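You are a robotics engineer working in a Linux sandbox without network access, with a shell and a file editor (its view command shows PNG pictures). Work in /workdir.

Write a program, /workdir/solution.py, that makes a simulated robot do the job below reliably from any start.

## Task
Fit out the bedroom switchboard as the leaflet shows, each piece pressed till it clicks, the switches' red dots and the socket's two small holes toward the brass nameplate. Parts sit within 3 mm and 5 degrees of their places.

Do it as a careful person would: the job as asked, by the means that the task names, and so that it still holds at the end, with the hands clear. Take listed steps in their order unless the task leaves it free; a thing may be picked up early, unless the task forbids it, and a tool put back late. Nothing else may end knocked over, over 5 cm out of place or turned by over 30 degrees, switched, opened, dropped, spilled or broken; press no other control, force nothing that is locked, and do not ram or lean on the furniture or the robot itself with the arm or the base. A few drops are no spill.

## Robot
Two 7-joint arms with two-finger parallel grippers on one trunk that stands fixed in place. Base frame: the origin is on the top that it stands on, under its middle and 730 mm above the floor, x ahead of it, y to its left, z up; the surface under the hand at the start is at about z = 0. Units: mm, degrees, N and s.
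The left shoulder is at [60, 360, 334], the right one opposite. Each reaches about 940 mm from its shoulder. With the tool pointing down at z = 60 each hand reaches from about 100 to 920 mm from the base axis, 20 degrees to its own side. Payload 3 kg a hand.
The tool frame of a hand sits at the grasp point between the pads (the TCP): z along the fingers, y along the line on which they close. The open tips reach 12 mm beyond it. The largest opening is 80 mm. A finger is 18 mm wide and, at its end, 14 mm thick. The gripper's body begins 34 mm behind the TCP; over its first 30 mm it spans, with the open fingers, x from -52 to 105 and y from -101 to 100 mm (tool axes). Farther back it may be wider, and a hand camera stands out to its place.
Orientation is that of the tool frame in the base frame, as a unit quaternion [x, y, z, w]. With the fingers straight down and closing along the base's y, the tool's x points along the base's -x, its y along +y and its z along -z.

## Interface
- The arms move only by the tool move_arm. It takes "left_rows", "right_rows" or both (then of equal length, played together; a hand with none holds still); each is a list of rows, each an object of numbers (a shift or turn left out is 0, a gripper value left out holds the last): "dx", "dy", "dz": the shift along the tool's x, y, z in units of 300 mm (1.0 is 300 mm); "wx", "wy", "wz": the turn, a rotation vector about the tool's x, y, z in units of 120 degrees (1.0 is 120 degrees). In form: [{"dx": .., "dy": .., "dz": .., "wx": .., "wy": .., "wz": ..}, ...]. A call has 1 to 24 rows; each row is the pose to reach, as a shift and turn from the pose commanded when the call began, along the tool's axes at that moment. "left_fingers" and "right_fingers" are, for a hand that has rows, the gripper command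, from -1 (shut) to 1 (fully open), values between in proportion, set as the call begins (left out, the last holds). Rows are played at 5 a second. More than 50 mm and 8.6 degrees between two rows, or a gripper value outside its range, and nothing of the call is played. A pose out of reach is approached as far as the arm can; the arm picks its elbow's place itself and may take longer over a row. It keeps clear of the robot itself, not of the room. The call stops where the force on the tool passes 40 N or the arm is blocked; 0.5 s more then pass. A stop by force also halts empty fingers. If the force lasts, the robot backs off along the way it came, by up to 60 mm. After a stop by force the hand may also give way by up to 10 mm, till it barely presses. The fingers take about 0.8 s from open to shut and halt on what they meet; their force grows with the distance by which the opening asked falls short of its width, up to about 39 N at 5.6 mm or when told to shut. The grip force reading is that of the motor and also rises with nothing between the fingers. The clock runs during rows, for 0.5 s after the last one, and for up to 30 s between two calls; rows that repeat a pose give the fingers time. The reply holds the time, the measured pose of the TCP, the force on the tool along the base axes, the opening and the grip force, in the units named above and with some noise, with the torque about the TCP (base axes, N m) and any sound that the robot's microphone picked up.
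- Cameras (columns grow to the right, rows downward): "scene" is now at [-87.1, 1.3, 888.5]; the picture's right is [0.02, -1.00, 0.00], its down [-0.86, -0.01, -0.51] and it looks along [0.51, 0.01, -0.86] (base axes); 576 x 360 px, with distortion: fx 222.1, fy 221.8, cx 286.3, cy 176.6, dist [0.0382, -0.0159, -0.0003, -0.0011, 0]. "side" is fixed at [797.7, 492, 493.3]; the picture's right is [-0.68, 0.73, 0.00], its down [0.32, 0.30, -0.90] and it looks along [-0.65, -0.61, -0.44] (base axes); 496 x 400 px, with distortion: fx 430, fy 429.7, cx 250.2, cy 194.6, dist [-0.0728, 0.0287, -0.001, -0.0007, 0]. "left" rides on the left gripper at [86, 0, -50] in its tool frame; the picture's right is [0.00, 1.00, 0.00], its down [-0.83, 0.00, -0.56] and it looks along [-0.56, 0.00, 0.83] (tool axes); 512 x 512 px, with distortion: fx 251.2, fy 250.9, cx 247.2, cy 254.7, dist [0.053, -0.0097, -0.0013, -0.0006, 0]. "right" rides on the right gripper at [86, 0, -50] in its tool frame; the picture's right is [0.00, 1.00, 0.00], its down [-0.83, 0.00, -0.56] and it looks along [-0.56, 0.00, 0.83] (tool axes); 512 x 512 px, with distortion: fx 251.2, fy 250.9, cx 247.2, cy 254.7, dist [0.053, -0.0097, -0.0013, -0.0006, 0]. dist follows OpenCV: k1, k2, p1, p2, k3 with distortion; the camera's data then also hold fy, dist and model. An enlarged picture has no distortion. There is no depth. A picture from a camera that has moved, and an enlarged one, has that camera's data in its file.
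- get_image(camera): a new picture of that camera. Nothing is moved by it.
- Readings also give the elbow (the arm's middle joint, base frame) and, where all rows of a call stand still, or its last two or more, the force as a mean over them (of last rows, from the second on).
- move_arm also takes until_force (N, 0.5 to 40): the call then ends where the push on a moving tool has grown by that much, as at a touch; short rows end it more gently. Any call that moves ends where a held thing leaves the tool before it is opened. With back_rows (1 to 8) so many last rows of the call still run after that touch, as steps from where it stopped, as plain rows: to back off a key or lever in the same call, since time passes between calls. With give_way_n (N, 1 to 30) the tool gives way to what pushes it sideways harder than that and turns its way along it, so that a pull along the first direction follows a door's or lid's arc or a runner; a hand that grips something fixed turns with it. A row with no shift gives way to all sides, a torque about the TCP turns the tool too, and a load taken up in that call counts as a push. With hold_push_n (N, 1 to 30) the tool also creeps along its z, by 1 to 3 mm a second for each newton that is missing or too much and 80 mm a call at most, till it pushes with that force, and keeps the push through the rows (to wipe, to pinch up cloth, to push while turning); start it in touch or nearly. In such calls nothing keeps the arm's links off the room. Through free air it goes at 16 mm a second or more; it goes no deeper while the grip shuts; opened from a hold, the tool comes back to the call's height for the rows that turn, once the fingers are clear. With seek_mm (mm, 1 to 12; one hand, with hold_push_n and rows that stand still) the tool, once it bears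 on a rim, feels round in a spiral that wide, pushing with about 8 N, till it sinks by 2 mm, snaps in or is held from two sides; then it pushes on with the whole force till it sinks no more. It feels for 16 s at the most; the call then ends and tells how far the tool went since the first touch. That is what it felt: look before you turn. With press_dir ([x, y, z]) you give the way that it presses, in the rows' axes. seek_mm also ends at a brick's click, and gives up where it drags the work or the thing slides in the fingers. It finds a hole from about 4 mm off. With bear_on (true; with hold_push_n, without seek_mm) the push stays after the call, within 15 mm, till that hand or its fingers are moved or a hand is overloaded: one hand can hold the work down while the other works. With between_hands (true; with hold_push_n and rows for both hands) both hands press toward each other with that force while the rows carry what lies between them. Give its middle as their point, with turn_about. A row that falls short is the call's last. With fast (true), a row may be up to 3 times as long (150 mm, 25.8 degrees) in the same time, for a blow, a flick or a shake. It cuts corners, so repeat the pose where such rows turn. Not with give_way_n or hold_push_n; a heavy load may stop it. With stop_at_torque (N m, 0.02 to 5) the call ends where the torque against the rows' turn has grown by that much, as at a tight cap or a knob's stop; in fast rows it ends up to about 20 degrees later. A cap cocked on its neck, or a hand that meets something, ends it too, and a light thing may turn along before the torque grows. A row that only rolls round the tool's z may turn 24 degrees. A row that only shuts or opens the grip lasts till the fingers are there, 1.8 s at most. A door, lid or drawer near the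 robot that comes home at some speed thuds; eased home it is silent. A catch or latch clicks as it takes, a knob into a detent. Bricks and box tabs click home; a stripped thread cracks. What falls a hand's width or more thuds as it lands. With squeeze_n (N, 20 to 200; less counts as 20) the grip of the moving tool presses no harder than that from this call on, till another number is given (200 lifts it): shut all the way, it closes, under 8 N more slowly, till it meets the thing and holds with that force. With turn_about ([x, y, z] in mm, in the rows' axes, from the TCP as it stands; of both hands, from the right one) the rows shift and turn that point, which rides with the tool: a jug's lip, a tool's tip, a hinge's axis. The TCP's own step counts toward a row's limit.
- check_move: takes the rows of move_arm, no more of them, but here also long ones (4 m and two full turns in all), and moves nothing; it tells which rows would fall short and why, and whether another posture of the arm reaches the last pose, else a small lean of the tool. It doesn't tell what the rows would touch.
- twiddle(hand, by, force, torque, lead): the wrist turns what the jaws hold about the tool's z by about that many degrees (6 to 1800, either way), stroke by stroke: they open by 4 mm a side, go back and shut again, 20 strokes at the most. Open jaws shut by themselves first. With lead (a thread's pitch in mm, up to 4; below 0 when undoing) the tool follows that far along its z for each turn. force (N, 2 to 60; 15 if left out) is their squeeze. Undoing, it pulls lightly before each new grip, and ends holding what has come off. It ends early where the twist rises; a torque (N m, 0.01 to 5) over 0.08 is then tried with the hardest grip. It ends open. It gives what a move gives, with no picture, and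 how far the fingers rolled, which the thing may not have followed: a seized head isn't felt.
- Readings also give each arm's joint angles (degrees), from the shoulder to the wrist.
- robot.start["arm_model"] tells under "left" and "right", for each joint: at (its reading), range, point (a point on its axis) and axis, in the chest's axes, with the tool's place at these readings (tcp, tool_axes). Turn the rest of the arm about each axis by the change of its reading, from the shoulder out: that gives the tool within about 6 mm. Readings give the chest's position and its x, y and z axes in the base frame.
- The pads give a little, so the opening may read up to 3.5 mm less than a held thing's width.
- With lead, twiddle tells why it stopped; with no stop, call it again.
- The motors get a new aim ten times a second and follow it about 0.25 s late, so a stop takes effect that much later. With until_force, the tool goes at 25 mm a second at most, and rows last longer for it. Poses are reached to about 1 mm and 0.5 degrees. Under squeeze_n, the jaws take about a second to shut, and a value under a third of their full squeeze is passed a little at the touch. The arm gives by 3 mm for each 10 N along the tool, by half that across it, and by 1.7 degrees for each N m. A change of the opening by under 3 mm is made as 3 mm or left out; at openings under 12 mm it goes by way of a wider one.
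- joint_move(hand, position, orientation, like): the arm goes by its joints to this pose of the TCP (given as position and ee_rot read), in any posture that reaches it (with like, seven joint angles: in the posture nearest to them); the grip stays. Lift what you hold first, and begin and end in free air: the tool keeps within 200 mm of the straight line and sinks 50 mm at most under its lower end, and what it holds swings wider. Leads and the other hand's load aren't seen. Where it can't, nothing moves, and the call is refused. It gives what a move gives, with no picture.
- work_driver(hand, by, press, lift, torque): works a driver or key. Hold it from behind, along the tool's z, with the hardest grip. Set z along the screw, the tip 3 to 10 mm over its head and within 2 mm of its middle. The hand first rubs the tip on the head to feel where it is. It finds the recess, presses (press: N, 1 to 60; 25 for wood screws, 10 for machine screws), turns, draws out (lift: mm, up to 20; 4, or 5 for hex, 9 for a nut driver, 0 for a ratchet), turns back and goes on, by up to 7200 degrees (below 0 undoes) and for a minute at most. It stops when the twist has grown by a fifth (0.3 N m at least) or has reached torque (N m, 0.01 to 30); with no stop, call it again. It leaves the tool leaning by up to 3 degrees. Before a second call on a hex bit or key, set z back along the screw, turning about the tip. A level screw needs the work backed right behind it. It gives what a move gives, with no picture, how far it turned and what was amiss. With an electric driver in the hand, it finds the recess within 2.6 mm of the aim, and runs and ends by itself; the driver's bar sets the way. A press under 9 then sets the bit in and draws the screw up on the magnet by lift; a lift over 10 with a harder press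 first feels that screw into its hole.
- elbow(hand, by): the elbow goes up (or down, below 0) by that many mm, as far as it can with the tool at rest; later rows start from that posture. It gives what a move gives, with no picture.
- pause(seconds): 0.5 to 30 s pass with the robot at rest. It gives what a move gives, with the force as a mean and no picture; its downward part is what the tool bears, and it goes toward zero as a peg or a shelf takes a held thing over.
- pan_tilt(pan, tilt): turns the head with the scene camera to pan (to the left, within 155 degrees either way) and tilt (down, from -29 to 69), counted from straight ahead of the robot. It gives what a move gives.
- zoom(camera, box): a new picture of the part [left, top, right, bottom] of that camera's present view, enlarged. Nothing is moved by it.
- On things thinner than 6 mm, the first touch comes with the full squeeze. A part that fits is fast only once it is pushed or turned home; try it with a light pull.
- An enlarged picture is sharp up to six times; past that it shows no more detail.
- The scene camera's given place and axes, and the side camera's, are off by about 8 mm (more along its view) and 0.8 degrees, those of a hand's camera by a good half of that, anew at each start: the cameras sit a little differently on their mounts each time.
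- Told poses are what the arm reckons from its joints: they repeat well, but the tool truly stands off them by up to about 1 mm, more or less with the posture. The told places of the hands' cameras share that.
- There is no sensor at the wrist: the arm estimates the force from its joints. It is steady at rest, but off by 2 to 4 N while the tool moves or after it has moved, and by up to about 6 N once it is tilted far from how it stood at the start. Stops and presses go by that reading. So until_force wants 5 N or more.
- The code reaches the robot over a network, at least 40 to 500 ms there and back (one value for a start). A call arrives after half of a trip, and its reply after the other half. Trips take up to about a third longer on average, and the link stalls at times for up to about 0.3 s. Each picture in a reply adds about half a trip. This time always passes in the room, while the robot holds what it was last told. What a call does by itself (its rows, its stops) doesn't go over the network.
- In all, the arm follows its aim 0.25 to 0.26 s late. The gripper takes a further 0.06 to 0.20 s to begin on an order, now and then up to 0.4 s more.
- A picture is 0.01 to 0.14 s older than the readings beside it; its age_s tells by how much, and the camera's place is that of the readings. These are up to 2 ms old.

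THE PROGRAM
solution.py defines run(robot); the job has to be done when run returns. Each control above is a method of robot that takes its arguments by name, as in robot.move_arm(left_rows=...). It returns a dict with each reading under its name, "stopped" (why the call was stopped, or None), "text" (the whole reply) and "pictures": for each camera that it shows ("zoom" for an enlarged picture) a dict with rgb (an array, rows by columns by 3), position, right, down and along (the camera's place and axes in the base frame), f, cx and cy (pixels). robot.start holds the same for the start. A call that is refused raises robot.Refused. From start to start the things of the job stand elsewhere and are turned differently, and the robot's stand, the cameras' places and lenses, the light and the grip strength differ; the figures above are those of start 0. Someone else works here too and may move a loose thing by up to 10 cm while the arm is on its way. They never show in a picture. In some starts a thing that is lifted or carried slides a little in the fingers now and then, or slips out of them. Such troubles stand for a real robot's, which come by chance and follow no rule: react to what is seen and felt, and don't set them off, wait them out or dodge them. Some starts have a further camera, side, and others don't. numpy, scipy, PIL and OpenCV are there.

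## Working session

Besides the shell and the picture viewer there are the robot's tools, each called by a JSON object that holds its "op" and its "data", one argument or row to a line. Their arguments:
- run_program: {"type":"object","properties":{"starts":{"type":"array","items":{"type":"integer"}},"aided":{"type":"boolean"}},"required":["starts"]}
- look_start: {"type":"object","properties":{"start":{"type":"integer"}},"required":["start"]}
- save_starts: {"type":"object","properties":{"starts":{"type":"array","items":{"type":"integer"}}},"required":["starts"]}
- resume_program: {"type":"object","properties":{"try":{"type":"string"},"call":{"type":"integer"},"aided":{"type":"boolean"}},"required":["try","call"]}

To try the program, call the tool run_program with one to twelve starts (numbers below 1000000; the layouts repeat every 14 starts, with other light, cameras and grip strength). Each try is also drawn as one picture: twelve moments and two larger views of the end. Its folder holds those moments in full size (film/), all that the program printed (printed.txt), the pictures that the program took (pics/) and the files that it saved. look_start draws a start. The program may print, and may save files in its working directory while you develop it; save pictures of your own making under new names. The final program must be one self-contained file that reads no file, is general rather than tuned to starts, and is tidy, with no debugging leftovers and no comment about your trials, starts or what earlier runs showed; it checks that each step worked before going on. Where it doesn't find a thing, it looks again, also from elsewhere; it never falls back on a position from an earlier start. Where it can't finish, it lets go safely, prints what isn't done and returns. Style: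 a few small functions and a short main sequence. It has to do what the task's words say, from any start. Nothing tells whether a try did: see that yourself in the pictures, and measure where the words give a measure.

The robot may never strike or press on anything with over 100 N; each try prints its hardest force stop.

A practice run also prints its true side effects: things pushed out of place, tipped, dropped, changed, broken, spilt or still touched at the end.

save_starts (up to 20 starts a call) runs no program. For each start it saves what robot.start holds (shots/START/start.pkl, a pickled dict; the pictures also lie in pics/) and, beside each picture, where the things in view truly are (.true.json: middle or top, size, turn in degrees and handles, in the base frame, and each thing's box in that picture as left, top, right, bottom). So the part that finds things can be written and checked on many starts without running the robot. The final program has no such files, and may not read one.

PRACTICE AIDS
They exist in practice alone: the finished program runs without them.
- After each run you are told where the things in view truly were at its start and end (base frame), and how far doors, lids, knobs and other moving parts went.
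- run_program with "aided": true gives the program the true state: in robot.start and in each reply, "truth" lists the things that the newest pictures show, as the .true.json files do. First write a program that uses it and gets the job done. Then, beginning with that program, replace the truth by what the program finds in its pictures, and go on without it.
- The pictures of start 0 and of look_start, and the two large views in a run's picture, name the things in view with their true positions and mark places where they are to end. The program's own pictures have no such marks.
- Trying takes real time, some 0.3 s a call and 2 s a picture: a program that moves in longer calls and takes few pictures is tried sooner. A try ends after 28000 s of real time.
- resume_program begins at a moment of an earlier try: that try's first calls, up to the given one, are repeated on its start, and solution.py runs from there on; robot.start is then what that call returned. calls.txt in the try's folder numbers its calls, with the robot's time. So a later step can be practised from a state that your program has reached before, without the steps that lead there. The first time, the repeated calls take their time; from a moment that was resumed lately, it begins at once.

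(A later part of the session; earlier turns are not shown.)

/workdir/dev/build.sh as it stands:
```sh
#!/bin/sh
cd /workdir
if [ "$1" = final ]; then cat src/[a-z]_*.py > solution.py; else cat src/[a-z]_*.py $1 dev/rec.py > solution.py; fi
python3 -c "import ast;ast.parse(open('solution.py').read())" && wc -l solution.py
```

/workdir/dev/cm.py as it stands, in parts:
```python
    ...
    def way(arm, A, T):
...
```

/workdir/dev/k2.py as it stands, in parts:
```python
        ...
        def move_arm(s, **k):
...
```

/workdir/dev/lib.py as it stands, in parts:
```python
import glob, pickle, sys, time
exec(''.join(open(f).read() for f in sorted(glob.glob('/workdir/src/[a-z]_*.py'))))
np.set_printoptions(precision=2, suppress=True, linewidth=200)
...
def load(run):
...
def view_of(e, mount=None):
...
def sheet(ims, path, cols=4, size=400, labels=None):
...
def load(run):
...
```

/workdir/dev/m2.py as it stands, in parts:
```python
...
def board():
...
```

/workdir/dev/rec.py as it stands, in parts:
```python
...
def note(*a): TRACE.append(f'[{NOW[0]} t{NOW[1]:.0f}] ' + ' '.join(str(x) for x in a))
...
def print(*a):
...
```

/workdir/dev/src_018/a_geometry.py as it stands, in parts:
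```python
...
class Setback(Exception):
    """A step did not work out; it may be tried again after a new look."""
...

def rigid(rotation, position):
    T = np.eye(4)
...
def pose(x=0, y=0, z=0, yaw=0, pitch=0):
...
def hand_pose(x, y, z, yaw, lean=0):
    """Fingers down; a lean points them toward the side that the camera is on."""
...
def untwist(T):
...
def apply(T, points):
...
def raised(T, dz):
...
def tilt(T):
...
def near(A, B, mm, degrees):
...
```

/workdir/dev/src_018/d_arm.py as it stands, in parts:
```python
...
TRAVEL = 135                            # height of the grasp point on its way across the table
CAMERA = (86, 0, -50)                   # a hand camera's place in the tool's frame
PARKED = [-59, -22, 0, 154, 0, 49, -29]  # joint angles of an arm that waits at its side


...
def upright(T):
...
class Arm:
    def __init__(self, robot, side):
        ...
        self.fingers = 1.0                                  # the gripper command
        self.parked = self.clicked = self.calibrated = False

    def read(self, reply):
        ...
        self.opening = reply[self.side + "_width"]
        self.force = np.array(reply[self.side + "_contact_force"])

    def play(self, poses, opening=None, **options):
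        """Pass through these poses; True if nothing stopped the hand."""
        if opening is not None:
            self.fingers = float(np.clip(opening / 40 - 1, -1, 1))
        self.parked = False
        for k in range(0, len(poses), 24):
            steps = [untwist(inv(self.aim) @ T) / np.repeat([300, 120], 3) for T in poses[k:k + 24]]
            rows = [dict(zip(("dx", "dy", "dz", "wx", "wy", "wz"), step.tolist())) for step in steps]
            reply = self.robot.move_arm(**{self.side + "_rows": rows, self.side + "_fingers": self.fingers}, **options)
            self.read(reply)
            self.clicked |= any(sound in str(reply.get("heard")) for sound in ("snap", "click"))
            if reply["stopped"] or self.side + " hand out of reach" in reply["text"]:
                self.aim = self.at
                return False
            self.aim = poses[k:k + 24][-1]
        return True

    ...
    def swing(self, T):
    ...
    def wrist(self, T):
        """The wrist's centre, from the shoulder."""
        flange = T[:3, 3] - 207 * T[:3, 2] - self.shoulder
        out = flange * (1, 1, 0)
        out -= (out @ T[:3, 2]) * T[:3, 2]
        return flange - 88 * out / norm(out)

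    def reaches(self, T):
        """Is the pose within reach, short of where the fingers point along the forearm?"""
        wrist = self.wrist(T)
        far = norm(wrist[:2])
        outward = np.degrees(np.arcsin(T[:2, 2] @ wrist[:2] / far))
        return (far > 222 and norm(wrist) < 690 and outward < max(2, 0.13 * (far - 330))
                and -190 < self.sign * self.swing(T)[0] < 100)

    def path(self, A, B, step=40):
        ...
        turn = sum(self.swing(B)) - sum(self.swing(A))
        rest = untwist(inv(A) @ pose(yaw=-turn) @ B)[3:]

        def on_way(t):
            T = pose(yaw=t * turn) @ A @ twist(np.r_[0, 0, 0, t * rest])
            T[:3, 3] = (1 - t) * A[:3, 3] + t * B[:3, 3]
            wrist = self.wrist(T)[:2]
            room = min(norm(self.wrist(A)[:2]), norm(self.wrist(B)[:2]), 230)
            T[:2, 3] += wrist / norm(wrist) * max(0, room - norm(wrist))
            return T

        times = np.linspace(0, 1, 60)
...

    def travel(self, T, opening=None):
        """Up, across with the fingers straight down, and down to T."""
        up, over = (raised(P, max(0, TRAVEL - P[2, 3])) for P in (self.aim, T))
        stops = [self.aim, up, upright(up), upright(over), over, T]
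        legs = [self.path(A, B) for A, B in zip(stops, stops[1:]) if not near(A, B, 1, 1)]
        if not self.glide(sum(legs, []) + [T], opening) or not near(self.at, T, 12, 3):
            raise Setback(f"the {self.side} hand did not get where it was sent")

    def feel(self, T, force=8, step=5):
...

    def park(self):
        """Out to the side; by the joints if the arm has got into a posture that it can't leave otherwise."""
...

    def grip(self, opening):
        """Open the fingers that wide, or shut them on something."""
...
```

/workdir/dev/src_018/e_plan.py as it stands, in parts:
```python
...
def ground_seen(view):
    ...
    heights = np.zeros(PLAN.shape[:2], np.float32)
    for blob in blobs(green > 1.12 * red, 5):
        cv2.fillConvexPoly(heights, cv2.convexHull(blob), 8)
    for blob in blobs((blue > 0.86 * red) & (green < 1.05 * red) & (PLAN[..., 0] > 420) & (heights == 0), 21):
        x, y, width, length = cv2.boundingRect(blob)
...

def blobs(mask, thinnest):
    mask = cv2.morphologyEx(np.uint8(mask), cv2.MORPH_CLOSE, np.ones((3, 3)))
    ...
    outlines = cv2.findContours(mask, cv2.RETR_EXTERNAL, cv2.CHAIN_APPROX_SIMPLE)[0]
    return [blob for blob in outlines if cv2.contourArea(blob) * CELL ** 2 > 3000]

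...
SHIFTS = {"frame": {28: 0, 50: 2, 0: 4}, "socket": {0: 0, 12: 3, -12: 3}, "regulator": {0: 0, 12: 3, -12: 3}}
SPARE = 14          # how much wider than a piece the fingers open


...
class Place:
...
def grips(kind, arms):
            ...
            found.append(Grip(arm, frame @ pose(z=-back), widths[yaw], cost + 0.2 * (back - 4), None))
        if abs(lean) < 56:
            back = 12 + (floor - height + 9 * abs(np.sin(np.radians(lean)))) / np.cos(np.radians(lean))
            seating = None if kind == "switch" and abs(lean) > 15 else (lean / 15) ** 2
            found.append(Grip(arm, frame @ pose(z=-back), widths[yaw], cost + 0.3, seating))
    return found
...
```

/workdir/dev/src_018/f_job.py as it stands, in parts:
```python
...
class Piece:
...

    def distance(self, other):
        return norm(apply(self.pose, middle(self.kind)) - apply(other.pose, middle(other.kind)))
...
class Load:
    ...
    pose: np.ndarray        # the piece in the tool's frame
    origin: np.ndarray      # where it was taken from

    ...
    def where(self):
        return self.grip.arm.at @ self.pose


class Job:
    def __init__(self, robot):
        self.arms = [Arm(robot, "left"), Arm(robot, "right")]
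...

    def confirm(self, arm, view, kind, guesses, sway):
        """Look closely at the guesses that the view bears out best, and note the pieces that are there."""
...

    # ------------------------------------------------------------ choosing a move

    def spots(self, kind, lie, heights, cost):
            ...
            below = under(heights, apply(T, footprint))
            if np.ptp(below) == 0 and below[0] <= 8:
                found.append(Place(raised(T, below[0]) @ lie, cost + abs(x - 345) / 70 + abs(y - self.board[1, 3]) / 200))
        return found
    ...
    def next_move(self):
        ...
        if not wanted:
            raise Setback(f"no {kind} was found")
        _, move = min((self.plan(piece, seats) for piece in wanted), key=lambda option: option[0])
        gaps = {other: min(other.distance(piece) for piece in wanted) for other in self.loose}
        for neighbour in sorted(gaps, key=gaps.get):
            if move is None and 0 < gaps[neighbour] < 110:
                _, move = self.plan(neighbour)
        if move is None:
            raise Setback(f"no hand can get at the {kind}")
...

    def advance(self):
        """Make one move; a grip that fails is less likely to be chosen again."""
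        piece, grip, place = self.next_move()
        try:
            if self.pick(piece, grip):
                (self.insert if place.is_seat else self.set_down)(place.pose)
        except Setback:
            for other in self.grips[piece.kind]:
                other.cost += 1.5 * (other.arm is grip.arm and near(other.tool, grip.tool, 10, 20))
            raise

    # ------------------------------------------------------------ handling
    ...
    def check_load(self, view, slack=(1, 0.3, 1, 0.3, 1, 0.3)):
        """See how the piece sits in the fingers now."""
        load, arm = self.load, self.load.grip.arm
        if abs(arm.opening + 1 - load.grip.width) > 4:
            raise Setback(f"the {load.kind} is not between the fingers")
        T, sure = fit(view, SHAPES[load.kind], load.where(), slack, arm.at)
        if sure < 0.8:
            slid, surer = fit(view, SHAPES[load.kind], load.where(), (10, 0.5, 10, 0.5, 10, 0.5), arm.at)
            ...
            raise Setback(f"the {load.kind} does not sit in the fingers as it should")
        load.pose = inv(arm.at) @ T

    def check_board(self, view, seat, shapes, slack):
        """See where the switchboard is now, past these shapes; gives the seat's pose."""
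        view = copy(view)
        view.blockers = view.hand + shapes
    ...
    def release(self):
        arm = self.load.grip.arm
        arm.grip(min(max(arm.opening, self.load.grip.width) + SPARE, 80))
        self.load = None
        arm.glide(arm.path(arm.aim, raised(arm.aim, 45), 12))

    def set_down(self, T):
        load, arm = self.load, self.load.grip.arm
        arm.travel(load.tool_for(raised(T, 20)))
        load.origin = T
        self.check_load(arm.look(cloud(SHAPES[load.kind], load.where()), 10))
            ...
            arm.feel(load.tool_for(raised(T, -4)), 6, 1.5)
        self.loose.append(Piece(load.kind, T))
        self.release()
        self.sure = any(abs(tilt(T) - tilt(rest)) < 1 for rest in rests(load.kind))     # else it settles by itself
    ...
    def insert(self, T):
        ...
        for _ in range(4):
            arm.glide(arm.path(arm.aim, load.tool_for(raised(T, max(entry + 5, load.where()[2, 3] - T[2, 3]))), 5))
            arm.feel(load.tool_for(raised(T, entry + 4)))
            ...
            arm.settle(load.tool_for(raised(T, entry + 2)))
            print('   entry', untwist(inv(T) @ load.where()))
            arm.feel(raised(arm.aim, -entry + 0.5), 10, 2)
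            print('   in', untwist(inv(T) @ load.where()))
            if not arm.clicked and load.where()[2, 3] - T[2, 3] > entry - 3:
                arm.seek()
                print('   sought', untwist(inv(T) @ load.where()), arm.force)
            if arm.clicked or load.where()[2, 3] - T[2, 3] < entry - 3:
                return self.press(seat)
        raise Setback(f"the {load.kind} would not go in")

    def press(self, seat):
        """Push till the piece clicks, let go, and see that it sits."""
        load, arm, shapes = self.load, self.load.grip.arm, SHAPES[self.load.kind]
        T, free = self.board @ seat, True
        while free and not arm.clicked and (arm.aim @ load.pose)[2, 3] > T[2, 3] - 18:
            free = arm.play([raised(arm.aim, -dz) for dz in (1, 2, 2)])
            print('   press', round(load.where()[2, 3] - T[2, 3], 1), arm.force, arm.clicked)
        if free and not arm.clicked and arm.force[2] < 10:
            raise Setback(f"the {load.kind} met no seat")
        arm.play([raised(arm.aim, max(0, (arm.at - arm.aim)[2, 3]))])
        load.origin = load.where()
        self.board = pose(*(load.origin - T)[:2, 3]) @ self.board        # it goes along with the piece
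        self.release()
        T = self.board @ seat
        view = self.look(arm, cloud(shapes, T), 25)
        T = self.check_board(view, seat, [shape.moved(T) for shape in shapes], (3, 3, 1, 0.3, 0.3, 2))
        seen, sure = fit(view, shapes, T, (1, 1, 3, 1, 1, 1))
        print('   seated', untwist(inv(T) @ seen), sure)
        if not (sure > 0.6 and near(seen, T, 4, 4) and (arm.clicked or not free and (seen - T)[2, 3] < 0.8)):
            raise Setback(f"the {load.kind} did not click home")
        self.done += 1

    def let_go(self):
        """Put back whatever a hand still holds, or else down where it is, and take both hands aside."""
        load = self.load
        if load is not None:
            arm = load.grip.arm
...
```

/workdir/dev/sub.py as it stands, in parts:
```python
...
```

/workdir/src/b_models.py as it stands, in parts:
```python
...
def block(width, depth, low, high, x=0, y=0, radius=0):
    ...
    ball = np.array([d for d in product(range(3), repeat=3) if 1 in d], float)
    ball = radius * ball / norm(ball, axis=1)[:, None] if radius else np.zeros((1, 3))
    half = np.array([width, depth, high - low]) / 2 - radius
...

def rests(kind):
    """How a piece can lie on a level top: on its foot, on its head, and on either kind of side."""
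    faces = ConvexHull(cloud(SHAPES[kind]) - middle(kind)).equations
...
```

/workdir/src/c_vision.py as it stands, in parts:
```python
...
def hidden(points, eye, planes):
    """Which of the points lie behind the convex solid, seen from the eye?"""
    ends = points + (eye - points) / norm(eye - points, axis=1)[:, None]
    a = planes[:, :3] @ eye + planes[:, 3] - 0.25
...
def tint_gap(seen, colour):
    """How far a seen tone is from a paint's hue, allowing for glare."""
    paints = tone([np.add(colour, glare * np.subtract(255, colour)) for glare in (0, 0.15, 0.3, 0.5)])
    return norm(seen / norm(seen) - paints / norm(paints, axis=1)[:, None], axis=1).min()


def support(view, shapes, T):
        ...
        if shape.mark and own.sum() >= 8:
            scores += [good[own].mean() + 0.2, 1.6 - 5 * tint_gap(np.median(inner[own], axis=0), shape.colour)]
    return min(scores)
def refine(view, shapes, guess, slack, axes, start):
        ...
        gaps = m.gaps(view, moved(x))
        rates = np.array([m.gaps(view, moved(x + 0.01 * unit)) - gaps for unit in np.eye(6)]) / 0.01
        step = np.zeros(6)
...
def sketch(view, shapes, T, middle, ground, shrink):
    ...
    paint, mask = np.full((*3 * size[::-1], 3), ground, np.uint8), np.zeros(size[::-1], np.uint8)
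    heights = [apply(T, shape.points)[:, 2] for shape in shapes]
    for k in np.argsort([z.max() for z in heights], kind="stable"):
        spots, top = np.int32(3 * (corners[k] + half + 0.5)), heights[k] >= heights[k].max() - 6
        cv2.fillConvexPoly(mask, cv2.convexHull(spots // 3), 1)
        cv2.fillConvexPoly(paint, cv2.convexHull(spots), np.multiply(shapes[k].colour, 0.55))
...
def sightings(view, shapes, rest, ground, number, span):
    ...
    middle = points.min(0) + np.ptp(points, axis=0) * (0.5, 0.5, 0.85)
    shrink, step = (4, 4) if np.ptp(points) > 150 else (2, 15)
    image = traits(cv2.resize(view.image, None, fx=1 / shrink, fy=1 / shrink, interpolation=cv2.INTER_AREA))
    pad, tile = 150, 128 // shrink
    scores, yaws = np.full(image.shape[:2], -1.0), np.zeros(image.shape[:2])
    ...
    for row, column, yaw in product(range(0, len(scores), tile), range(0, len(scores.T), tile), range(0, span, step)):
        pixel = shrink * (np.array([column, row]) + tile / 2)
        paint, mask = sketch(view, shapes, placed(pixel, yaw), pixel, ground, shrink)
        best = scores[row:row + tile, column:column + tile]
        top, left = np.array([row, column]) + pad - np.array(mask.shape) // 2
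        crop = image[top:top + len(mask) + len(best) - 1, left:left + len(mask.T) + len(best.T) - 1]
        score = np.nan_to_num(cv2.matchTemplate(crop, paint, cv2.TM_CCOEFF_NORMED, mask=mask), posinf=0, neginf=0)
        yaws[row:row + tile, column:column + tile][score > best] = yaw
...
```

```bash
cd /workdir && cat > /tmp/e2.py <<'E'
exec(open('/workdir/dev/sub.py').read())
# ---- vision
sub(V, '''    """How far a seen tone is from a paint's hue, allowing for glare."""
    paints = tone([np.add(colour, glare * np.subtract(255, colour)) for glare in (0, 0.15, 0.3, 0.5)])
    return norm(seen / norm(seen) - paints / norm(paints, axis=1)[:, None], axis=1).min()
''', '''    """How far a good part of the seen tones is from a paint's hue, allowing for glare."""
    paints = tone([np.add(colour, glare * np.subtract(255, colour)) for glare in (0, 0.15, 0.3, 0.5)])
    return np.quantile(norm(unit(seen)[:, None] - unit(paints), axis=2).min(1), 0.35)
''')
sub(V, "tint_gap(np.median(inner[own], axis=0), shape.colour)", "tint_gap(inner[own], shape.colour)")
sub(V, "ends = points + (eye - points) / norm(eye - points, axis=1)[:, None]", "ends = points + unit(eye - points)")
sub(V, "moved(x + 0.01 * unit)) - gaps for unit in np.eye(6)", "moved(x + nudge)) - gaps for nudge in 0.01 * np.eye(6)")
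sub(G, '''def rigid(rotation''', '''def unit(vectors):
    return vectors / (norm(vectors, axis=-1, keepdims=True) + 1e-9)


def rigid(rotation''')
sub(B, "ball = radius * ball / norm(ball, axis=1)[:, None] if radius", "ball = radius * unit(ball) if radius")
sub(B, "def rests(kind):", "@cache\ndef rests(kind):")
sub(V, '''    heights = [apply(T, shape.points)[:, 2] for shape in shapes]
    for k in np.argsort([z.max() for z in heights], kind="stable"):
        spots, top = np.int32(3 * (corners[k] + half + 0.5)), heights[k] >= heights[k].max() - 6
''', '''    eye = (inv(T) @ view.camera)[2, 3]
    for k in np.argsort([-abs(shape.points[:, 2].mean() - eye) for shape in shapes], kind="stable"):
        heights = apply(T, shapes[k].points)[:, 2]
        spots, top = np.int32(3 * (corners[k] + half + 0.5)), heights >= heights.max() - 6
''')
sub(V, '''    shrink, step = (4, 4) if np.ptp(points) > 150 else (2, 15)
''', '''    shrink, step = (4, 4) if np.ptp(points) > 150 else (max(2, round(view.f / 250)), 15)
''')
sub(V, "pad, tile = 150, 128 // shrink", "pad, tile = 150, int(0.52 * view.f / shrink)")
sub(V, '''        pixel = shrink * (np.array([column, row]) + tile / 2)
        paint, mask = sketch(view, shapes, placed(pixel, yaw), pixel, ground, shrink)
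        best = scores[row:row + tile, column:column + tile]
''', '''        best = scores[row:row + tile, column:column + tile]
        pixel = shrink * (np.array([column, row]) + np.array(best.shape[::-1]) / 2)
        paint, mask = sketch(view, shapes, placed(pixel, yaw), pixel, ground, shrink)
''')
# ---- arm
sub(A, '''PARKED = [-59, -22, 0, 154, 0, 49, -29]  # joint angles of an arm that waits at its side
''', '''PLAIN = [0, -20, 0, 145, 0, 55, 0]      # joint angles of an arm that holds its hand straight ahead
''')
sub(A, '''        self.parked = self.clicked = self.calibrated = False
''', '''        self.refused = []                                   # poses that turned out to be beyond it
        self.parked = self.clicked = self.calibrated = False
''')
sub(A, '''        self.force = np.array(reply[self.side + "_contact_force"])

''', '''        self.force = np.array(reply[self.side + "_contact_force"])
        self.joints = np.array(reply[self.side + "_joint angles"])

    def rows(self, poses):
        steps = [untwist(inv(self.aim) @ T) / np.repeat([300, 120], 3) for T in poses]
        return {self.side + "_rows": [dict(zip(("dx", "dy", "dz", "wx", "wy", "wz"), s.tolist())) for s in steps]}

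''')
sub(A, '''        for k in range(0, len(poses), 24):
            steps = [untwist(inv(self.aim) @ T) / np.repeat([300, 120], 3) for T in poses[k:k + 24]]
            rows = [dict(zip(("dx", "dy", "dz", "wx", "wy", "wz"), step.tolist())) for step in steps]
            reply = self.robot.move_arm(**{self.side + "_rows": rows, self.side + "_fingers": self.fingers}, **options)
''', '''        for leg in (poses[k:k + 24] for k in range(0, len(poses), 24)):
            reply = self.robot.move_arm(**self.rows(leg), **{self.side + "_fingers": self.fingers}, **options)
''')
sub(A, '''            if reply["stopped"] or self.side + " hand out of reach" in reply["text"]:
                self.aim = self.at
                return False
            self.aim = poses[k:k + 24][-1]
''', '''            if reply["stopped"] or "out of reach" in reply["text"] and not near(self.at, leg[-1], 3, 1.5):
                self.aim = self.at
                return False
            self.aim = leg[-1]
''')
sub(A, '''        """The wrist's centre, from the shoulder."""
        flange = T[:3, 3] - 207 * T[:3, 2] - self.shoulder
        out = flange * (1, 1, 0)
        out -= (out @ T[:3, 2]) * T[:3, 2]
        return flange - 88 * out / norm(out)
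''', '''        """The arm's level direction, and how far out along it and how far above the shoulder the wrist is."""
        flange = T[:3, 3] - 207 * T[:3, 2] - self.shoulder
        out = unit(flange * (1, 1, 0))
        wrist = flange - 88 * unit(out - (out @ T[:3, 2]) * T[:3, 2])
        return out, wrist @ out, wrist[2]
''')
sub(A, '''        wrist = self.wrist(T)
        far = norm(wrist[:2])
        outward = np.degrees(np.arcsin(T[:2, 2] @ wrist[:2] / far))
        return (far > 222 and norm(wrist) < 690 and outward < max(2, 0.13 * (far - 330))
                and -190 < self.sign * self.swing(T)[0] < 100)
''', '''        out, far, high = self.wrist(T)
        outward = np.degrees(np.arcsin(T[:3, 2] @ out))
        return (far > 222 and np.hypot(far, high) < 690 and outward < max(2, 0.13 * (far - 330))
                and -190 < self.sign * self.swing(T)[0] < 100 and not any(near(T, R, 40, 10) for R in self.refused))
''')
sub(A, '''        rest = untwist(inv(A) @ pose(yaw=-turn) @ B)[3:]
''', '''        rest = untwist(inv(A) @ pose(yaw=-turn) @ B)[3:]
        room = min(self.wrist(A)[1], self.wrist(B)[1], 230)
''')
sub(A, '''            wrist = self.wrist(T)[:2]
            room = min(norm(self.wrist(A)[:2]), norm(self.wrist(B)[:2]), 230)
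            T[:2, 3] += wrist / norm(wrist) * max(0, room - norm(wrist))
            return T
''', '''            out, far, _ = self.wrist(T)
            return pose(*out * max(0, room - far)) @ T
''')
sub(A, '''    def travel(self, T, opening=None):
        """Up, across with the fingers straight down, and down to T."""
        up, over = (raised(P, max(0, TRAVEL - P[2, 3])) for P in (self.aim, T))
        stops = [self.aim, up, upright(up), upright(over), over, T]
        legs = [self.path(A, B) for A, B in zip(stops, stops[1:]) if not near(A, B, 1, 1)]
        if not self.glide(sum(legs, []) + [T], opening) or not near(self.at, T, 12, 3):
            raise Setback(f"the {self.side} hand did not get where it was sent")
''', '''    def way(self, A, B):
        """Up from A, across with the fingers straight down, and down to B."""
        up, over = (raised(T, max(0, TRAVEL - T[2, 3])) for T in (A, B))
        stops = [A, up, upright(up), upright(over), over, B]
        return sum((self.path(P, Q) for P, Q in zip(stops, stops[1:]) if not near(P, Q, 1, 1)), []) + [B]

    def manages(self, *stops):
        """Ask the robot whether the hand can travel to these poses in turn; the first that it can't is noted."""
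        ways = [self.way(A, B) for A, B in zip((self.aim, *stops), stops)]
        poses = [way[k] for way in ways for k in np.linspace(0, len(way) - 1, 24 // len(ways), dtype=int)]
        if "fall short" not in self.robot.check_move(**self.rows(poses))["text"]:
            return True
        if len(stops) == 1 or self.manages(*stops[:-1]):
            self.refused.append(stops[-1])
        return False

    def travel(self, T, opening=None):
        if not self.glide(self.way(self.aim, T), opening) or not near(self.at, T, 12, 3):
            raise Setback(f"the {self.side} hand did not get where it was sent")
''')
s = open('/workdir/' + A).read()
old = s[s.index('    def park(self):'):s.index('    def grip(self')]
sub(A, old, '''    def unwind(self):
        """Up, and by the joints into a plain posture."""
        self.play(self.path(self.aim, raised(self.aim, 300 - self.aim[2, 3])))
        position = [self.shoulder[0] + 360, self.shoulder[1], 330]
        self.read(self.robot.joint_move(hand=self.side, position=position, orientation=[0, 1, 0, 0], like=PLAIN))
        self.aim = self.at

    def park(self):
        """Out to the side; an arm that doesn't get there, or gets there twisted, is unwound first."""
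        if self.parked:
            return
        T = hand_pose(self.shoulder[0] + 200, self.shoulder[1] + self.sign * 330, 260, self.sign * 30)
        with suppress(Setback):
            self.travel(T)
        if not near(self.at, T, 12, 3) or abs(self.joints[[2, 4]]).max() > 70:
            with suppress(self.robot.Refused):
                self.unwind()
            self.travel(T)
        self.parked = True

''')
# ---- planning
sub(P, '''    for blob in blobs(green > 1.12 * red, 5):''', '''    for blob in blobs(green > 1.12 * red, 5, 3000):''')
sub(P, '''(heights == 0), 21):''', '''(heights == 0), 21, 3000):''')
sub(P, '''def blobs(mask, thinnest):''', '''def strays(view, ground):
    """The outlines (base frame) of colourless patches on the table and trays that no known thing accounts for."""
    red, green, _ = view.image.transpose(2, 0, 1)
    hue = (green - red) / (green + red + 0.02)
    plain = np.uint8(abs(hue - np.median(hue[hue < -0.03]) - 0.09) < 0.045)     # halfway from the wood to the mats
    for shape in view.blockers:
        corners = cv2.convexHull(np.int32(view.pixels(shape.points)))
        cv2.polylines(cv2.fillConvexPoly(plain, corners, 0), [corners], True, 0, 5)
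    pixels = view.pixels(np.dstack([PLAN, np.full(PLAN.shape[:2], 22)]))
    plain = cv2.remap(plain, np.float32(pixels), None, cv2.INTER_NEAREST) & view.inside(pixels)
    table = (abs(PLAN - (330, 0)) < (250, 560)).all(2) & (norm(abs(PLAN) - (40, 360), axis=2) > 100)
    found = blobs(plain & table & (cv2.dilate(ground, np.ones((15, 15))) <= 8), 5, 150)
    return [np.c_[PLAN[0, 0] + CELL * blob[:, 0], np.full(len(blob), 22)] for blob in found]


def blobs(mask, thinnest, least):''')
sub(P, "CELL ** 2 > 3000]", "CELL ** 2 > least]")
sub(P, '''        if abs(lean) < 56:
            back = 12 + (floor - height + 9 * abs(np.sin(np.radians(lean)))) / np.cos(np.radians(lean))
            seating = None if kind == "switch" and abs(lean) > 15 else (lean / 15) ** 2
''', '''        if abs(lean) < 56:
            back = 12 + (floor - height + 9 * abs(np.sin(np.radians(lean)))) / np.cos(np.radians(lean))
            seating = (lean / 15) ** 2 if abs(lean) <= LEANS.get(kind, 22.5) else None
''')
sub(P, '''SPARE = 14          # how much wider than a piece the fingers open
''', '''LEANS = {"switch": 15, "knob": 30, "light": 55}     # how far the hand may lean as it seats a piece (else 22.5)
SPARE = 14                                          # how much wider than a piece the fingers open
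''')
E
python3 /tmp/e2.py && cat > dev/stray2.py <<'E'
exec(open('/workdir/dev/lib.py').read())
ims=[];lab=[]
for r in sys.argv[1].split(','):
    L=load(r); idx=[i for i,e in enumerate(L) if 'lookout' in e['why']]
    ERR,SN=pickle.load(open(f'/workdir/runs/{r}/state.pkl','rb'))
    for k in eval(sys.argv[2]):
        e=L[idx[k]]; v=view_of(e); s=SN[0]
        v.blockers+=[x.moved(s['board']) for x in board_shapes(0)]
        t0=time.time(); S=strays(v,np.float32(s['ground'])); im=e['picture']['rgb'].copy()
        for p in S: cv2.polylines(im,[np.int32(v.pixels(p))],True,(255,0,255),1)
        ims.append(im); lab.append(f'{r} {idx[k]} {time.time()-t0:.2f}')
sheet(ims,'/workdir/pics/a.png',4,400,lab)
E
python3 dev/stray2.py 018_start30,018_start32,018_start38 "[-1,-2,-4,-7]"
```

```text
(no output)
```

View /workdir/pics/a.png

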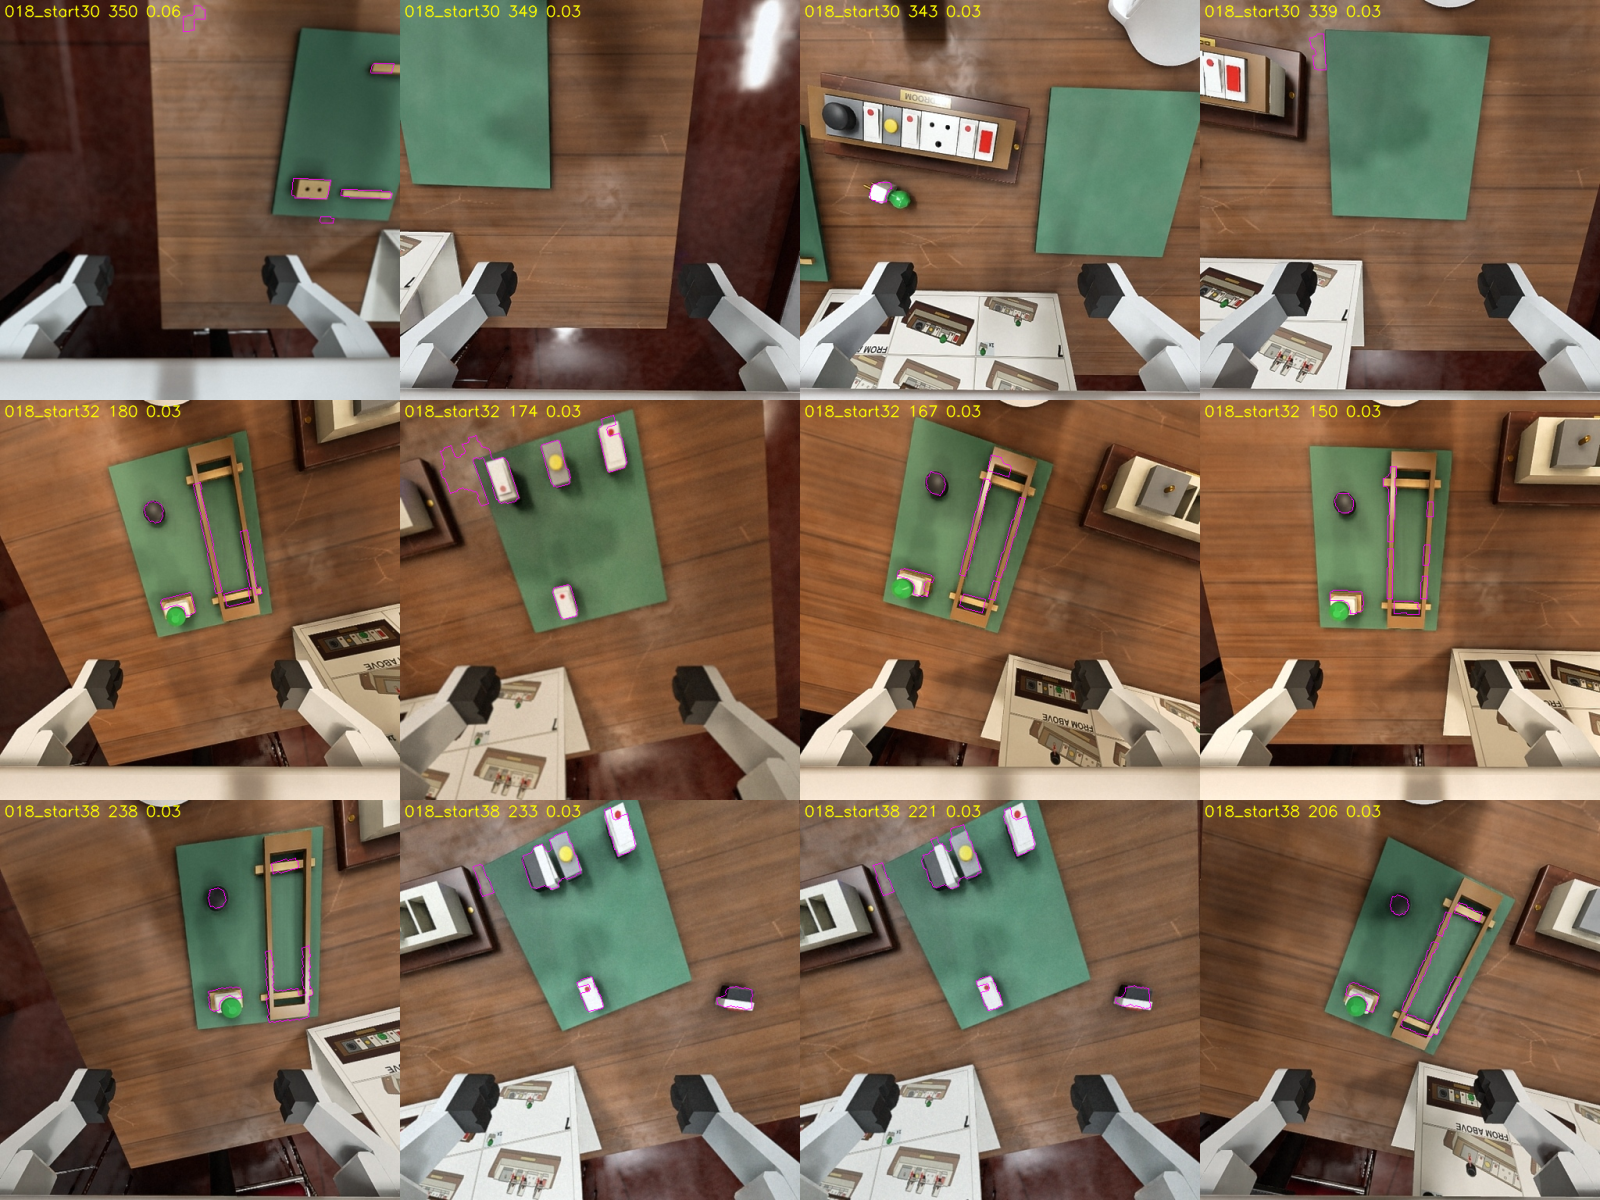

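```bash
cd /workdir && cat > /tmp/e3.py <<'E'
exec(open('/workdir/dev/sub.py').read())
def between(path, a, b, new):
    s = open('/workdir/' + path).read(); i = s.index(a); j = s.index(b, i) if b else len(s)
    open('/workdir/' + path, 'w').write(s[:i] + new + s[j:])
between(J, '    def confirm(self', '    # ------------------------------------------------------------ choosing a move', '''    def note(self, found, least=0.68):
        """Of these pieces, with how sure each is, keep the surest that are missing; upright ones are surer."""
        for sure, piece in sorted(found, key=lambda option: -option[0] - 0.05 * piece_stands(option[1])):
            if sure > least and self.missing(piece.kind) and self.is_new(piece):
                self.loose.append(piece)

    def confirm(self, arm, view, kind, guesses, sway):
        """Look closely at the guesses that the view bears out best."""
        shapes, slack = SHAPES[kind], (3, 3, 2 + sway, sway, sway, 6)
        slides = sorted(range(-36, 37, 6), key=abs) if kind == "frame" else [0]
        fits = [best_fit(view, shapes, [T @ pose(x) for x in slides], ALIKE[kind], slack)
                for T in guesses if self.is_new(Piece(kind, T))]
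        found = []
        for T, sure in sorted(fits, key=lambda option: -option[1])[:self.missing(kind) + 3]:
            if sure > 0.45 and sum(surety > 0.85 for surety, _ in found) < self.missing(kind):
                T, sure = best_fit(self.look(arm, cloud(shapes, T), 12), shapes, [T], ALIKE[kind], slack)
                found.append((sure, Piece(kind, T)))
        self.note(found)

    def identify(self, arm, points, level, ground):
        """How each missing small piece would best fit what lies at these points, any way up."""
        view, found = self.look(arm, points, 25), []
        for kind in (kind for kind in SHAPES if kind != "frame" and self.missing(kind)):
            shapes = SHAPES[kind]
            seen = [option for rest in rests(kind) for option in sightings(view, shapes, raised(rest, level), ground, 2, 360)]
            guesses = [T for _, T in sorted(seen, key=lambda option: -option[0]) if self.is_new(Piece(kind, T))]
            fits = [best_fit(view, shapes, [T], ALIKE[kind], (4, 4, 4, 4, 4, 4)) for T in guesses[:5]]
            fits.sort(key=lambda option: -option[1])
            if fits and 0.35 < fits[0][1] < 0.85:       # it may lean on something
                fits += [fit(view, shapes, T, (4, 4, 4, 15, 15, 4)) for T, _ in fits[:2]]
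            found += [(sure, Piece(kind, T)) for T, sure in fits]
        return found

    def search_standing(self, arm, view, earlier):
        """Look for the pieces where they stood before; the first time, as they are laid out on the trays."""
        for kind in filter(self.missing, SHAPES):
            guesses = [piece.pose for piece in earlier if piece.kind == kind and piece_stands(piece)]
            if not earlier:
                seen = sightings(view, SHAPES[kind], pose(z=8 + STAND.get(kind, 0)), MAT, self.missing(kind) + 3, 180)
                guesses = [T for score, T in seen if score > 0.35]
            self.confirm(arm, view, kind, guesses, 1)

    def search_strayed(self, arm, view):
        """Look for pieces that have been moved or have fallen."""
        for level, ground in ((14, MAT), (2, WOOD)):
            if self.missing("frame"):
                seen = sightings(view, SHAPES["frame"], pose(z=level), ground, 4, 180)
                self.confirm(arm, view, "frame", [T for _, T in seen], 4)
        known = None
        while known != len(self.loose) and any(map(self.missing, SHAPES.keys() - {"frame"})):
            known, view.blockers, found = len(self.loose), view.hand + self.scene(), []
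            for points in strays(view, self.ground):
                on_tray = under(self.ground, points).mean() > 4
                found += self.identify(arm, points, *((8, MAT) if on_tray else (0, WOOD)))
            self.note(found)

    def search_board(self):
        """Look for pieces that have come to lie on the switchboard."""
        arm, _ = self.lookout(self.board[0, 3] + 90, self.board[1, 3])
        for (level, ground), x in product(((55, CREAM), (18, MAHOGANY)), (-90, 0, 90)):
            self.note(self.identify(arm, apply(self.board, block(70, 90, level, level + 20, x)), level, ground), 0.8)

    def survey(self):
        """Find the board and the pieces that are still to be fitted, the next of them in its seat too."""
        self.surveys += 1
        self.let_go()
        for arm in self.arms[::-1]:
            if not arm.calibrated:
                self.find_board()
                self.calibrate(arm)
        earlier, self.loose = self.loose, []
        view = self.find_board()
        self.ground = ground_seen(view)
        if earlier:
            kind, seat = STEPS[self.done]
            seats = [raised(self.board @ seat, dz) for dz in range(0, ENTRY.get(kind, 20) + 1, 5)]
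            self.confirm(self.arms[0], view, kind, seats, 2)
        for k, (x, y) in enumerate(LOOKOUTS[:3] + LOOKOUTS):
            if k < 2 or any(map(self.missing, SHAPES)):
                arm, view = self.lookout(x, y)
                view.blockers += self.scene()
                self.ground = np.maximum(self.ground, ground_seen(view))
                self.search_standing(arm, view, earlier) if k < 3 else self.search_strayed(arm, view)
        if self.missing(STEPS[self.done][0]):
            self.search_board()
        self.sure = True

''')
sub(J, "0.05 * piece_stands(option[1])", "0.05 * option[1].stands()")
sub(J, "and piece_stands(piece)]", "and piece.stands()]")
sub(J, '''    def distance(self, other):''', '''    def stands(self):
        return tilt(self.pose) < 6

    def distance(self, other):''')
sub(J, '''            if np.ptp(below) == 0 and below[0] <= 8:
                found.append(Place(raised(T, below[0]) @ lie, cost''', '''            if np.ptp(below) == 0 and below[0] <= (8 if y > 0 else 0):      # the right tray has holders on it
                found.append(Place(raised(T, below[0]) @ lie, cost''')
sub(J, '''            raise Setback(f"no {kind} was found")
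''', '''            raise Setback(f"no {kind} was found")
        for piece in wanted:
            if norm((piece.pose - seats[0].pose)[:3, 3]) < 3:       # it is in, so it is pressed but never pulled
                seats = [Place(piece.pose, 0, True) for seat in seats if near(piece.pose, seat.pose, 3, 10)]
                if not seats:
                    raise Setback(f"the {kind} sits the wrong way round")
''')
between(J, '    def advance(self', '        try:\n            if self.pick', '''    def advance(self):
        """Make one move; a grip that fails is less likely to be chosen again."""
        for arm in self.arms:
            arm.refused.clear()
        for _ in range(12):
            piece, grip, place = self.next_move()
            if self.use(grip.arm).manages(piece.pose @ grip.tool, place.pose @ grip.tool):
                break
        else:
            raise Setback(f"the {piece.kind} is out of reach")
''')
sub(J, '''        load.pose = inv(arm.at) @ T

''', '''        load.pose = inv(arm.at) @ T
        if not near(load.pose, inv(load.grip.tool), 8, 12):
            raise Setback(f"the {load.kind} has slid too far in the fingers")

''')
sub(J, '''        arm.travel(load.tool_for(raised(T, 20)))
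        load.origin = T''', '''        arm.travel(load.tool_for(raised(T, 45)))
        load.origin = T''')
between(J, '            print(\'   entry\'', '    def let_go', '''            print('   entry', untwist(inv(T) @ load.where()))
            for force in (10, 14):
                if not arm.clicked and load.above(T) > entry - 3:
                    arm.feel(raised(arm.aim, 2.5 - load.above(T)), force, 2)
                    print('   in', untwist(inv(T) @ load.where()))
            if not arm.clicked and load.above(T) > entry - 3 and load.kind in ENTRY:
                arm.seek()
                print('   sought', untwist(inv(T) @ load.where()), arm.force)
            if arm.clicked or load.above(T) < entry - 3:
                return self.press(seat)
        raise Setback(f"the {load.kind} would not go in")

    def press(self, seat):
        """Push till the piece clicks, let go, and see that it sits."""
        load, arm, shapes = self.load, self.load.grip.arm, SHAPES[self.load.kind]
        T, free = self.board @ seat, True
        while free and not arm.clicked and (arm.aim @ load.pose)[2, 3] > T[2, 3] - 18:
            free = arm.play([raised(arm.aim, -dz) for dz in (1, 2, 2)])
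            print('   press', round(load.above(T), 1), arm.force, arm.clicked)
        if free and not arm.clicked and arm.force[2] < 10:
            raise Setback(f"the {load.kind} met no seat")
        arm.play([raised(arm.aim, max(0, (arm.at - arm.aim)[2, 3]))])
        load.origin = load.where()
        self.release()
        view = self.look(arm, cloud(shapes, T), 25)
        T = self.check_board(view, seat, [shape.moved(T) for shape in shapes], (10, 10, 1, 0.3, 0.3, 2))
        seen, sure = max((fit(view, shapes, T, (1, 1, z, 1, 1, 1)) for z in (0.5, 3)), key=lambda option: option[1])
        proud = (seen - T)[2, 3]
        print('   seated', untwist(inv(T) @ seen), sure)
        heard = arm.clicked and sure > 0.45 and (proud < 2.5 or sure < 0.75)
        if not (heard or not free and sure > 0.6 and proud < 0.8):      # no click: it may have clicked before
            raise Setback(f"the {load.kind} did not click home")
        self.loose.pop()
        self.done += 1

''')
sub(J, '''        return self.grip.arm.at @ self.pose
''', '''        return self.grip.arm.at @ self.pose

    def above(self, T):
        return (self.where() - T)[2, 3]
''')
sub(J, "max(entry + 5, load.where()[2, 3] - T[2, 3])", "max(entry + 5, load.above(T))")
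sub(J, '''        arm = self.load.grip.arm
        arm.grip(min(max(arm.opening, self.load.grip.width) + SPARE, 80))
        self.load = None
''', '''        load, arm = self.load, self.load.grip.arm
        arm.grip(min(max(arm.opening, load.grip.width) + SPARE, 80))
        self.loose.append(Piece(load.kind, load.origin))
        self.load = None
''')
sub(J, '''        self.loose.append(Piece(load.kind, T))
        self.release()''', '''        self.release()''')
sub(J, "view = self.look(arm, cloud(shapes, T), 25)\n        T = self.check", "view = self.look(arm, cloud(shapes, T), 25, self.loose[-1])\n        T = self.check")
sub(J, "origin: np.ndarray      # where it was taken from", "origin: np.ndarray      # where it last lay, or is being put down")
E
python3 /tmp/e3.py && dev/build.sh && python3 dev/plan_test.py && time python3 dev/tumble_test.py 1 14
```

```text
1291 solution.py
0 n=10: soc:R-0/-0>-1 reg:L-90/-0>-91 ind:L-90/-0>-91 bel~:R90/-0>89 bel:L-91/-0>-91 swi:L-90/-0>-91 swi~:R90/-0>-1 swi:L-1/-0>-91 swi~:Rn-180/-15>179 swi:L-91/-0>-91 fra:L-176/-0x28>-91 kno:R-26/30>59 lig:R4/-0>-1 2s
1 n=10: soc:R95/-0>77 reg:R5/-0>-13 ind:L-85/7>-103 bel~:Rn-175/-30>167 bel:L-103/-0>-103 swi:L-85/-0>-103 swi~:Rn-175/-15>167 swi:R77/-0>-103 swi~:Ln5/45>-13 swi:L-103/-0>-103 fra:L11/-0x-28>-103 kno:L-169/-0>-133 lig:L11/-0>-13 1s
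2 n=10: soc:R-2/-0>-9 reg:R-2/-0>-9 ind:R88/-0>81 bel~:Rn178/-30>171 bel:L-99/-0>-99 swi:L-92/-0>-99 swi~:Rn178/-15>-9 swi:L-99/-0>-99 swi~:Ln-2/45>-9 swi:L-99/-0>-99 fra:L-3/-0x-28>-99 kno:L-33/-0>111 lig:R-3/-0>-9 1s
3 n=10: soc:R1/-0>11 reg:L-89/7>-79 ind:L-89/-0>-79 bel~:R91/-0>-169 bel:L11/-0>-79 swi:L-89/-0>-79 swi~:R91/-0>11 swi:L11/-0>-79 swi~:Rn-179/-23>-169 swi:L-79/-0>-79 fra:L-172/-0x28>101 kno:R-22/22>71 lig:R8/-0>11 2s
4 n=10: soc:R-0/-0>-1 reg:L-0/7>-1 ind:L-90/-0>-91 bel~:Rn-180/-7>179 bel:L-91/-0>-91 swi:L-90/-0>-91 swi~:R90/-0>-1 swi:L-1/-0>-91 swi~:Rn-180/-30>179 swi:L-91/-0>-91 fra:L178/-0x28>-91 kno:R-32/30>59 lig:R-2/-0>-1 2s
5 n=10: soc:R4/-0>-0 reg:L-86/7>-90 ind:L-86/-0>-90 bel~:R94/-0>90 bel:L-90/-0>-90 swi:L-86/-0>-90 swi~:R94/-0>0 swi:L0/-0>-90 swi~:Ln4/45>-0 swi:L-90/-0>-90 fra:L172/-0x28>-90 kno:R-38/30>60 lig:R-8/-0>-0 2s
6 n=10: soc:R9/7>10 reg:L-81/-0>-80 ind:L-81/-0>-80 bel:L-81/22>-80 swi:L-81/-0>-80 swi:L-81/7>100 swi~:L-81/45>10 swi:L-170/-0>100 fra:R8/22x5>100 kno:R-82/30>70 lig:R8/7>10 2s
7 n=10: soc:R-0/-0>9 reg:L-90/-0>-81 ind:L-90/-0>-81 bel~:R90/-0>99 bel:L-81/-0>-81 swi:L-90/-0>-81 swi~:R90/-0>9 swi:L9/-0>-81 swi~:Rn-180/-15>-171 swi:L-81/-0>-81 fra:L175/-0x28>99 kno:R-5/30>69 lig:R-5/-0>9 2s
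8 n=10: soc:R-1/-0>1 reg:L-91/15>-89 ind:L-91/-0>-89 bel~:Rn179/-15>-179 bel:L-89/-0>-89 swi:L-91/-0>-89 swi~:R89/-0>1 swi:L1/-0>-89 swi~:Rn179/-30>-179 swi:L-89/-0>-89 fra:L-15/-0x-28>-89 kno:R-15/30>61 lig:R-15/-0>1 2s
9 n=10: soc:R-0/-0>-3 reg:L-90/-0>-93 ind:L-90/-0>-93 bel~:R90/-0>87 bel:L-93/-0>-93 swi:L-90/-0>-93 swi~:R90/-0>-3 swi:L-3/-0>-93 swi~:Rn-180/-15>177 swi:L-93/-0>-93 fra:L-178/-0x28>-93 kno:R-28/30>57 lig:R2/-0>-3 2s
10 n=10: soc:R-172/-0>179 reg:R8/-7>179 ind:R98/-0>89 bel~:Ln8/45>-1 bel:L-91/-0>-91 swi:L-82/-0>-91 swi~:R98/-0>179 swi:L179/-0>-91 swi~:Ln8/52>-1 swi:L-91/-0>-91 fra:L-8/-0x-28>-91 kno:L172/-0>-121 lig:R-8/-0>-1 1s
11 n=10: soc:R-4/-0>-2 reg:L-4/15>-2 ind:L-94/-0>-92 bel~:Rn176/-15>178 bel:L-92/-0>-92 swi:L-94/-0>-92 swi~:R86/-0>-2 swi:L-2/-0>-92 swi~:Rn176/-30>178 swi:L-92/-0>-92 fra:L-171/-0x28>-92 kno:R-51/30>58 lig:R9/-0>-2 2s
12 n=10: soc:R-2/-0>-5 reg:R-2/-0>-5 ind:R88/-0>85 bel~:Rn178/-30>175 bel:L-95/-0>-95 swi:L-92/-0>-95 swi~:Rn178/-7>-5 swi:L-95/-0>-95 swi~:Ln-2/45>-5 swi:L-95/-0>-95 fra:L-6/-0x-28>-95 kno:L174/-7>115 lig:L-6/-0>-5 2s
13 n=10: soc:R94/-0>79 reg:R4/-0>-11 ind:L-86/7>-101 bel~:Rn-176/-30>169 bel:L-101/-0>-101 swi:L-86/-0>-101 swi~:Rn-176/-15>-11 swi:L-101/-0>-101 swi~:Ln4/45>-11 swi:L-101/-0>-101 fra:L1/-0x-28>-101 kno:L-179/-0>-131 lig:L1/-0>-11 1s
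L6 switch tilt 84 at [170. 110.] yaw 152: [R45 2>2 t84] [R45 47>-30 t8] [L45 -0>-0 SEAT] 8s
L13 indicator tilt 84 at [317. 232.] yaw 73: [R45 -2>-2 t84] [L45 47>-30 t8] [R45 -0>-0 SEAT] 6s
L7 indicator tilt 180 at [387. 206.] yaw -14: [L22 45>-37 t98] [R22 28>-37 t15] [L45 7>7 SEAT] 11s
L10 socket tilt 84 at [274. 291.] yaw -13: [R45 -16>53 t15] [L45 -0>-0 SEAT] 5s
L12 regulator tilt 153 at [281. 230.] yaw 81: [R45 -11>53 t90] [L45 -2>-2 t80] [L45 58>-23 SEAT] 13s
L6 switch tilt 80 at [211.  35.] yaw 93: FAIL(no hand can get at the switch) 0s
L12 knob tilt 180 at [ 233. -309.] yaw -121: [R30 45>-30 t105] [R30 -0>-0 t90] [R30 45>-30 t15] [R30 -0>-0 SEAT] 22s
L9 switch tilt 80 at [296.  25.] yaw 73: [L22 -2>-2 t80] [L22 50>-30 t0] [L45 -0>-0 t0] [L45 -0>-0 SEAT] 10s
L5 indicator tilt 180 at [315. 185.] yaw -81: [R22 30>-30 t120] [L22 -2>-2 t80] [L22 50>-30 t0] [L45 -0>-0 SEAT] 21s
L4 regulator tilt 84 at [284. 184.] yaw 106: [R45 2>2 t84] [R45 54>-30 t0] [L45 -0>-0 SEAT] 19s
L12 knob tilt 90 at [ 192. -249.] yaw -171: [L30 -15>-15 t90] [L30 45>-30 t15] [R30 -0>-0 SEAT] 7s
L7 switch tilt 84 at [307. 124.] yaw -9: [L45 47>-38 t0] [L45 -7>-7 SEAT] 3s
L0 switch tilt 84 at [319. 191.] yaw 103: [R45 39>-38 t8] [L45 -0>-0 SEAT] 3s
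L9 switch tilt 84 at [308. 115.] yaw -142: [L45 32>-30 t23] [L45 -0>-0 SEAT] 5s
real	2m19.012s
user	3m36.876s
sys	0m18.113s
```

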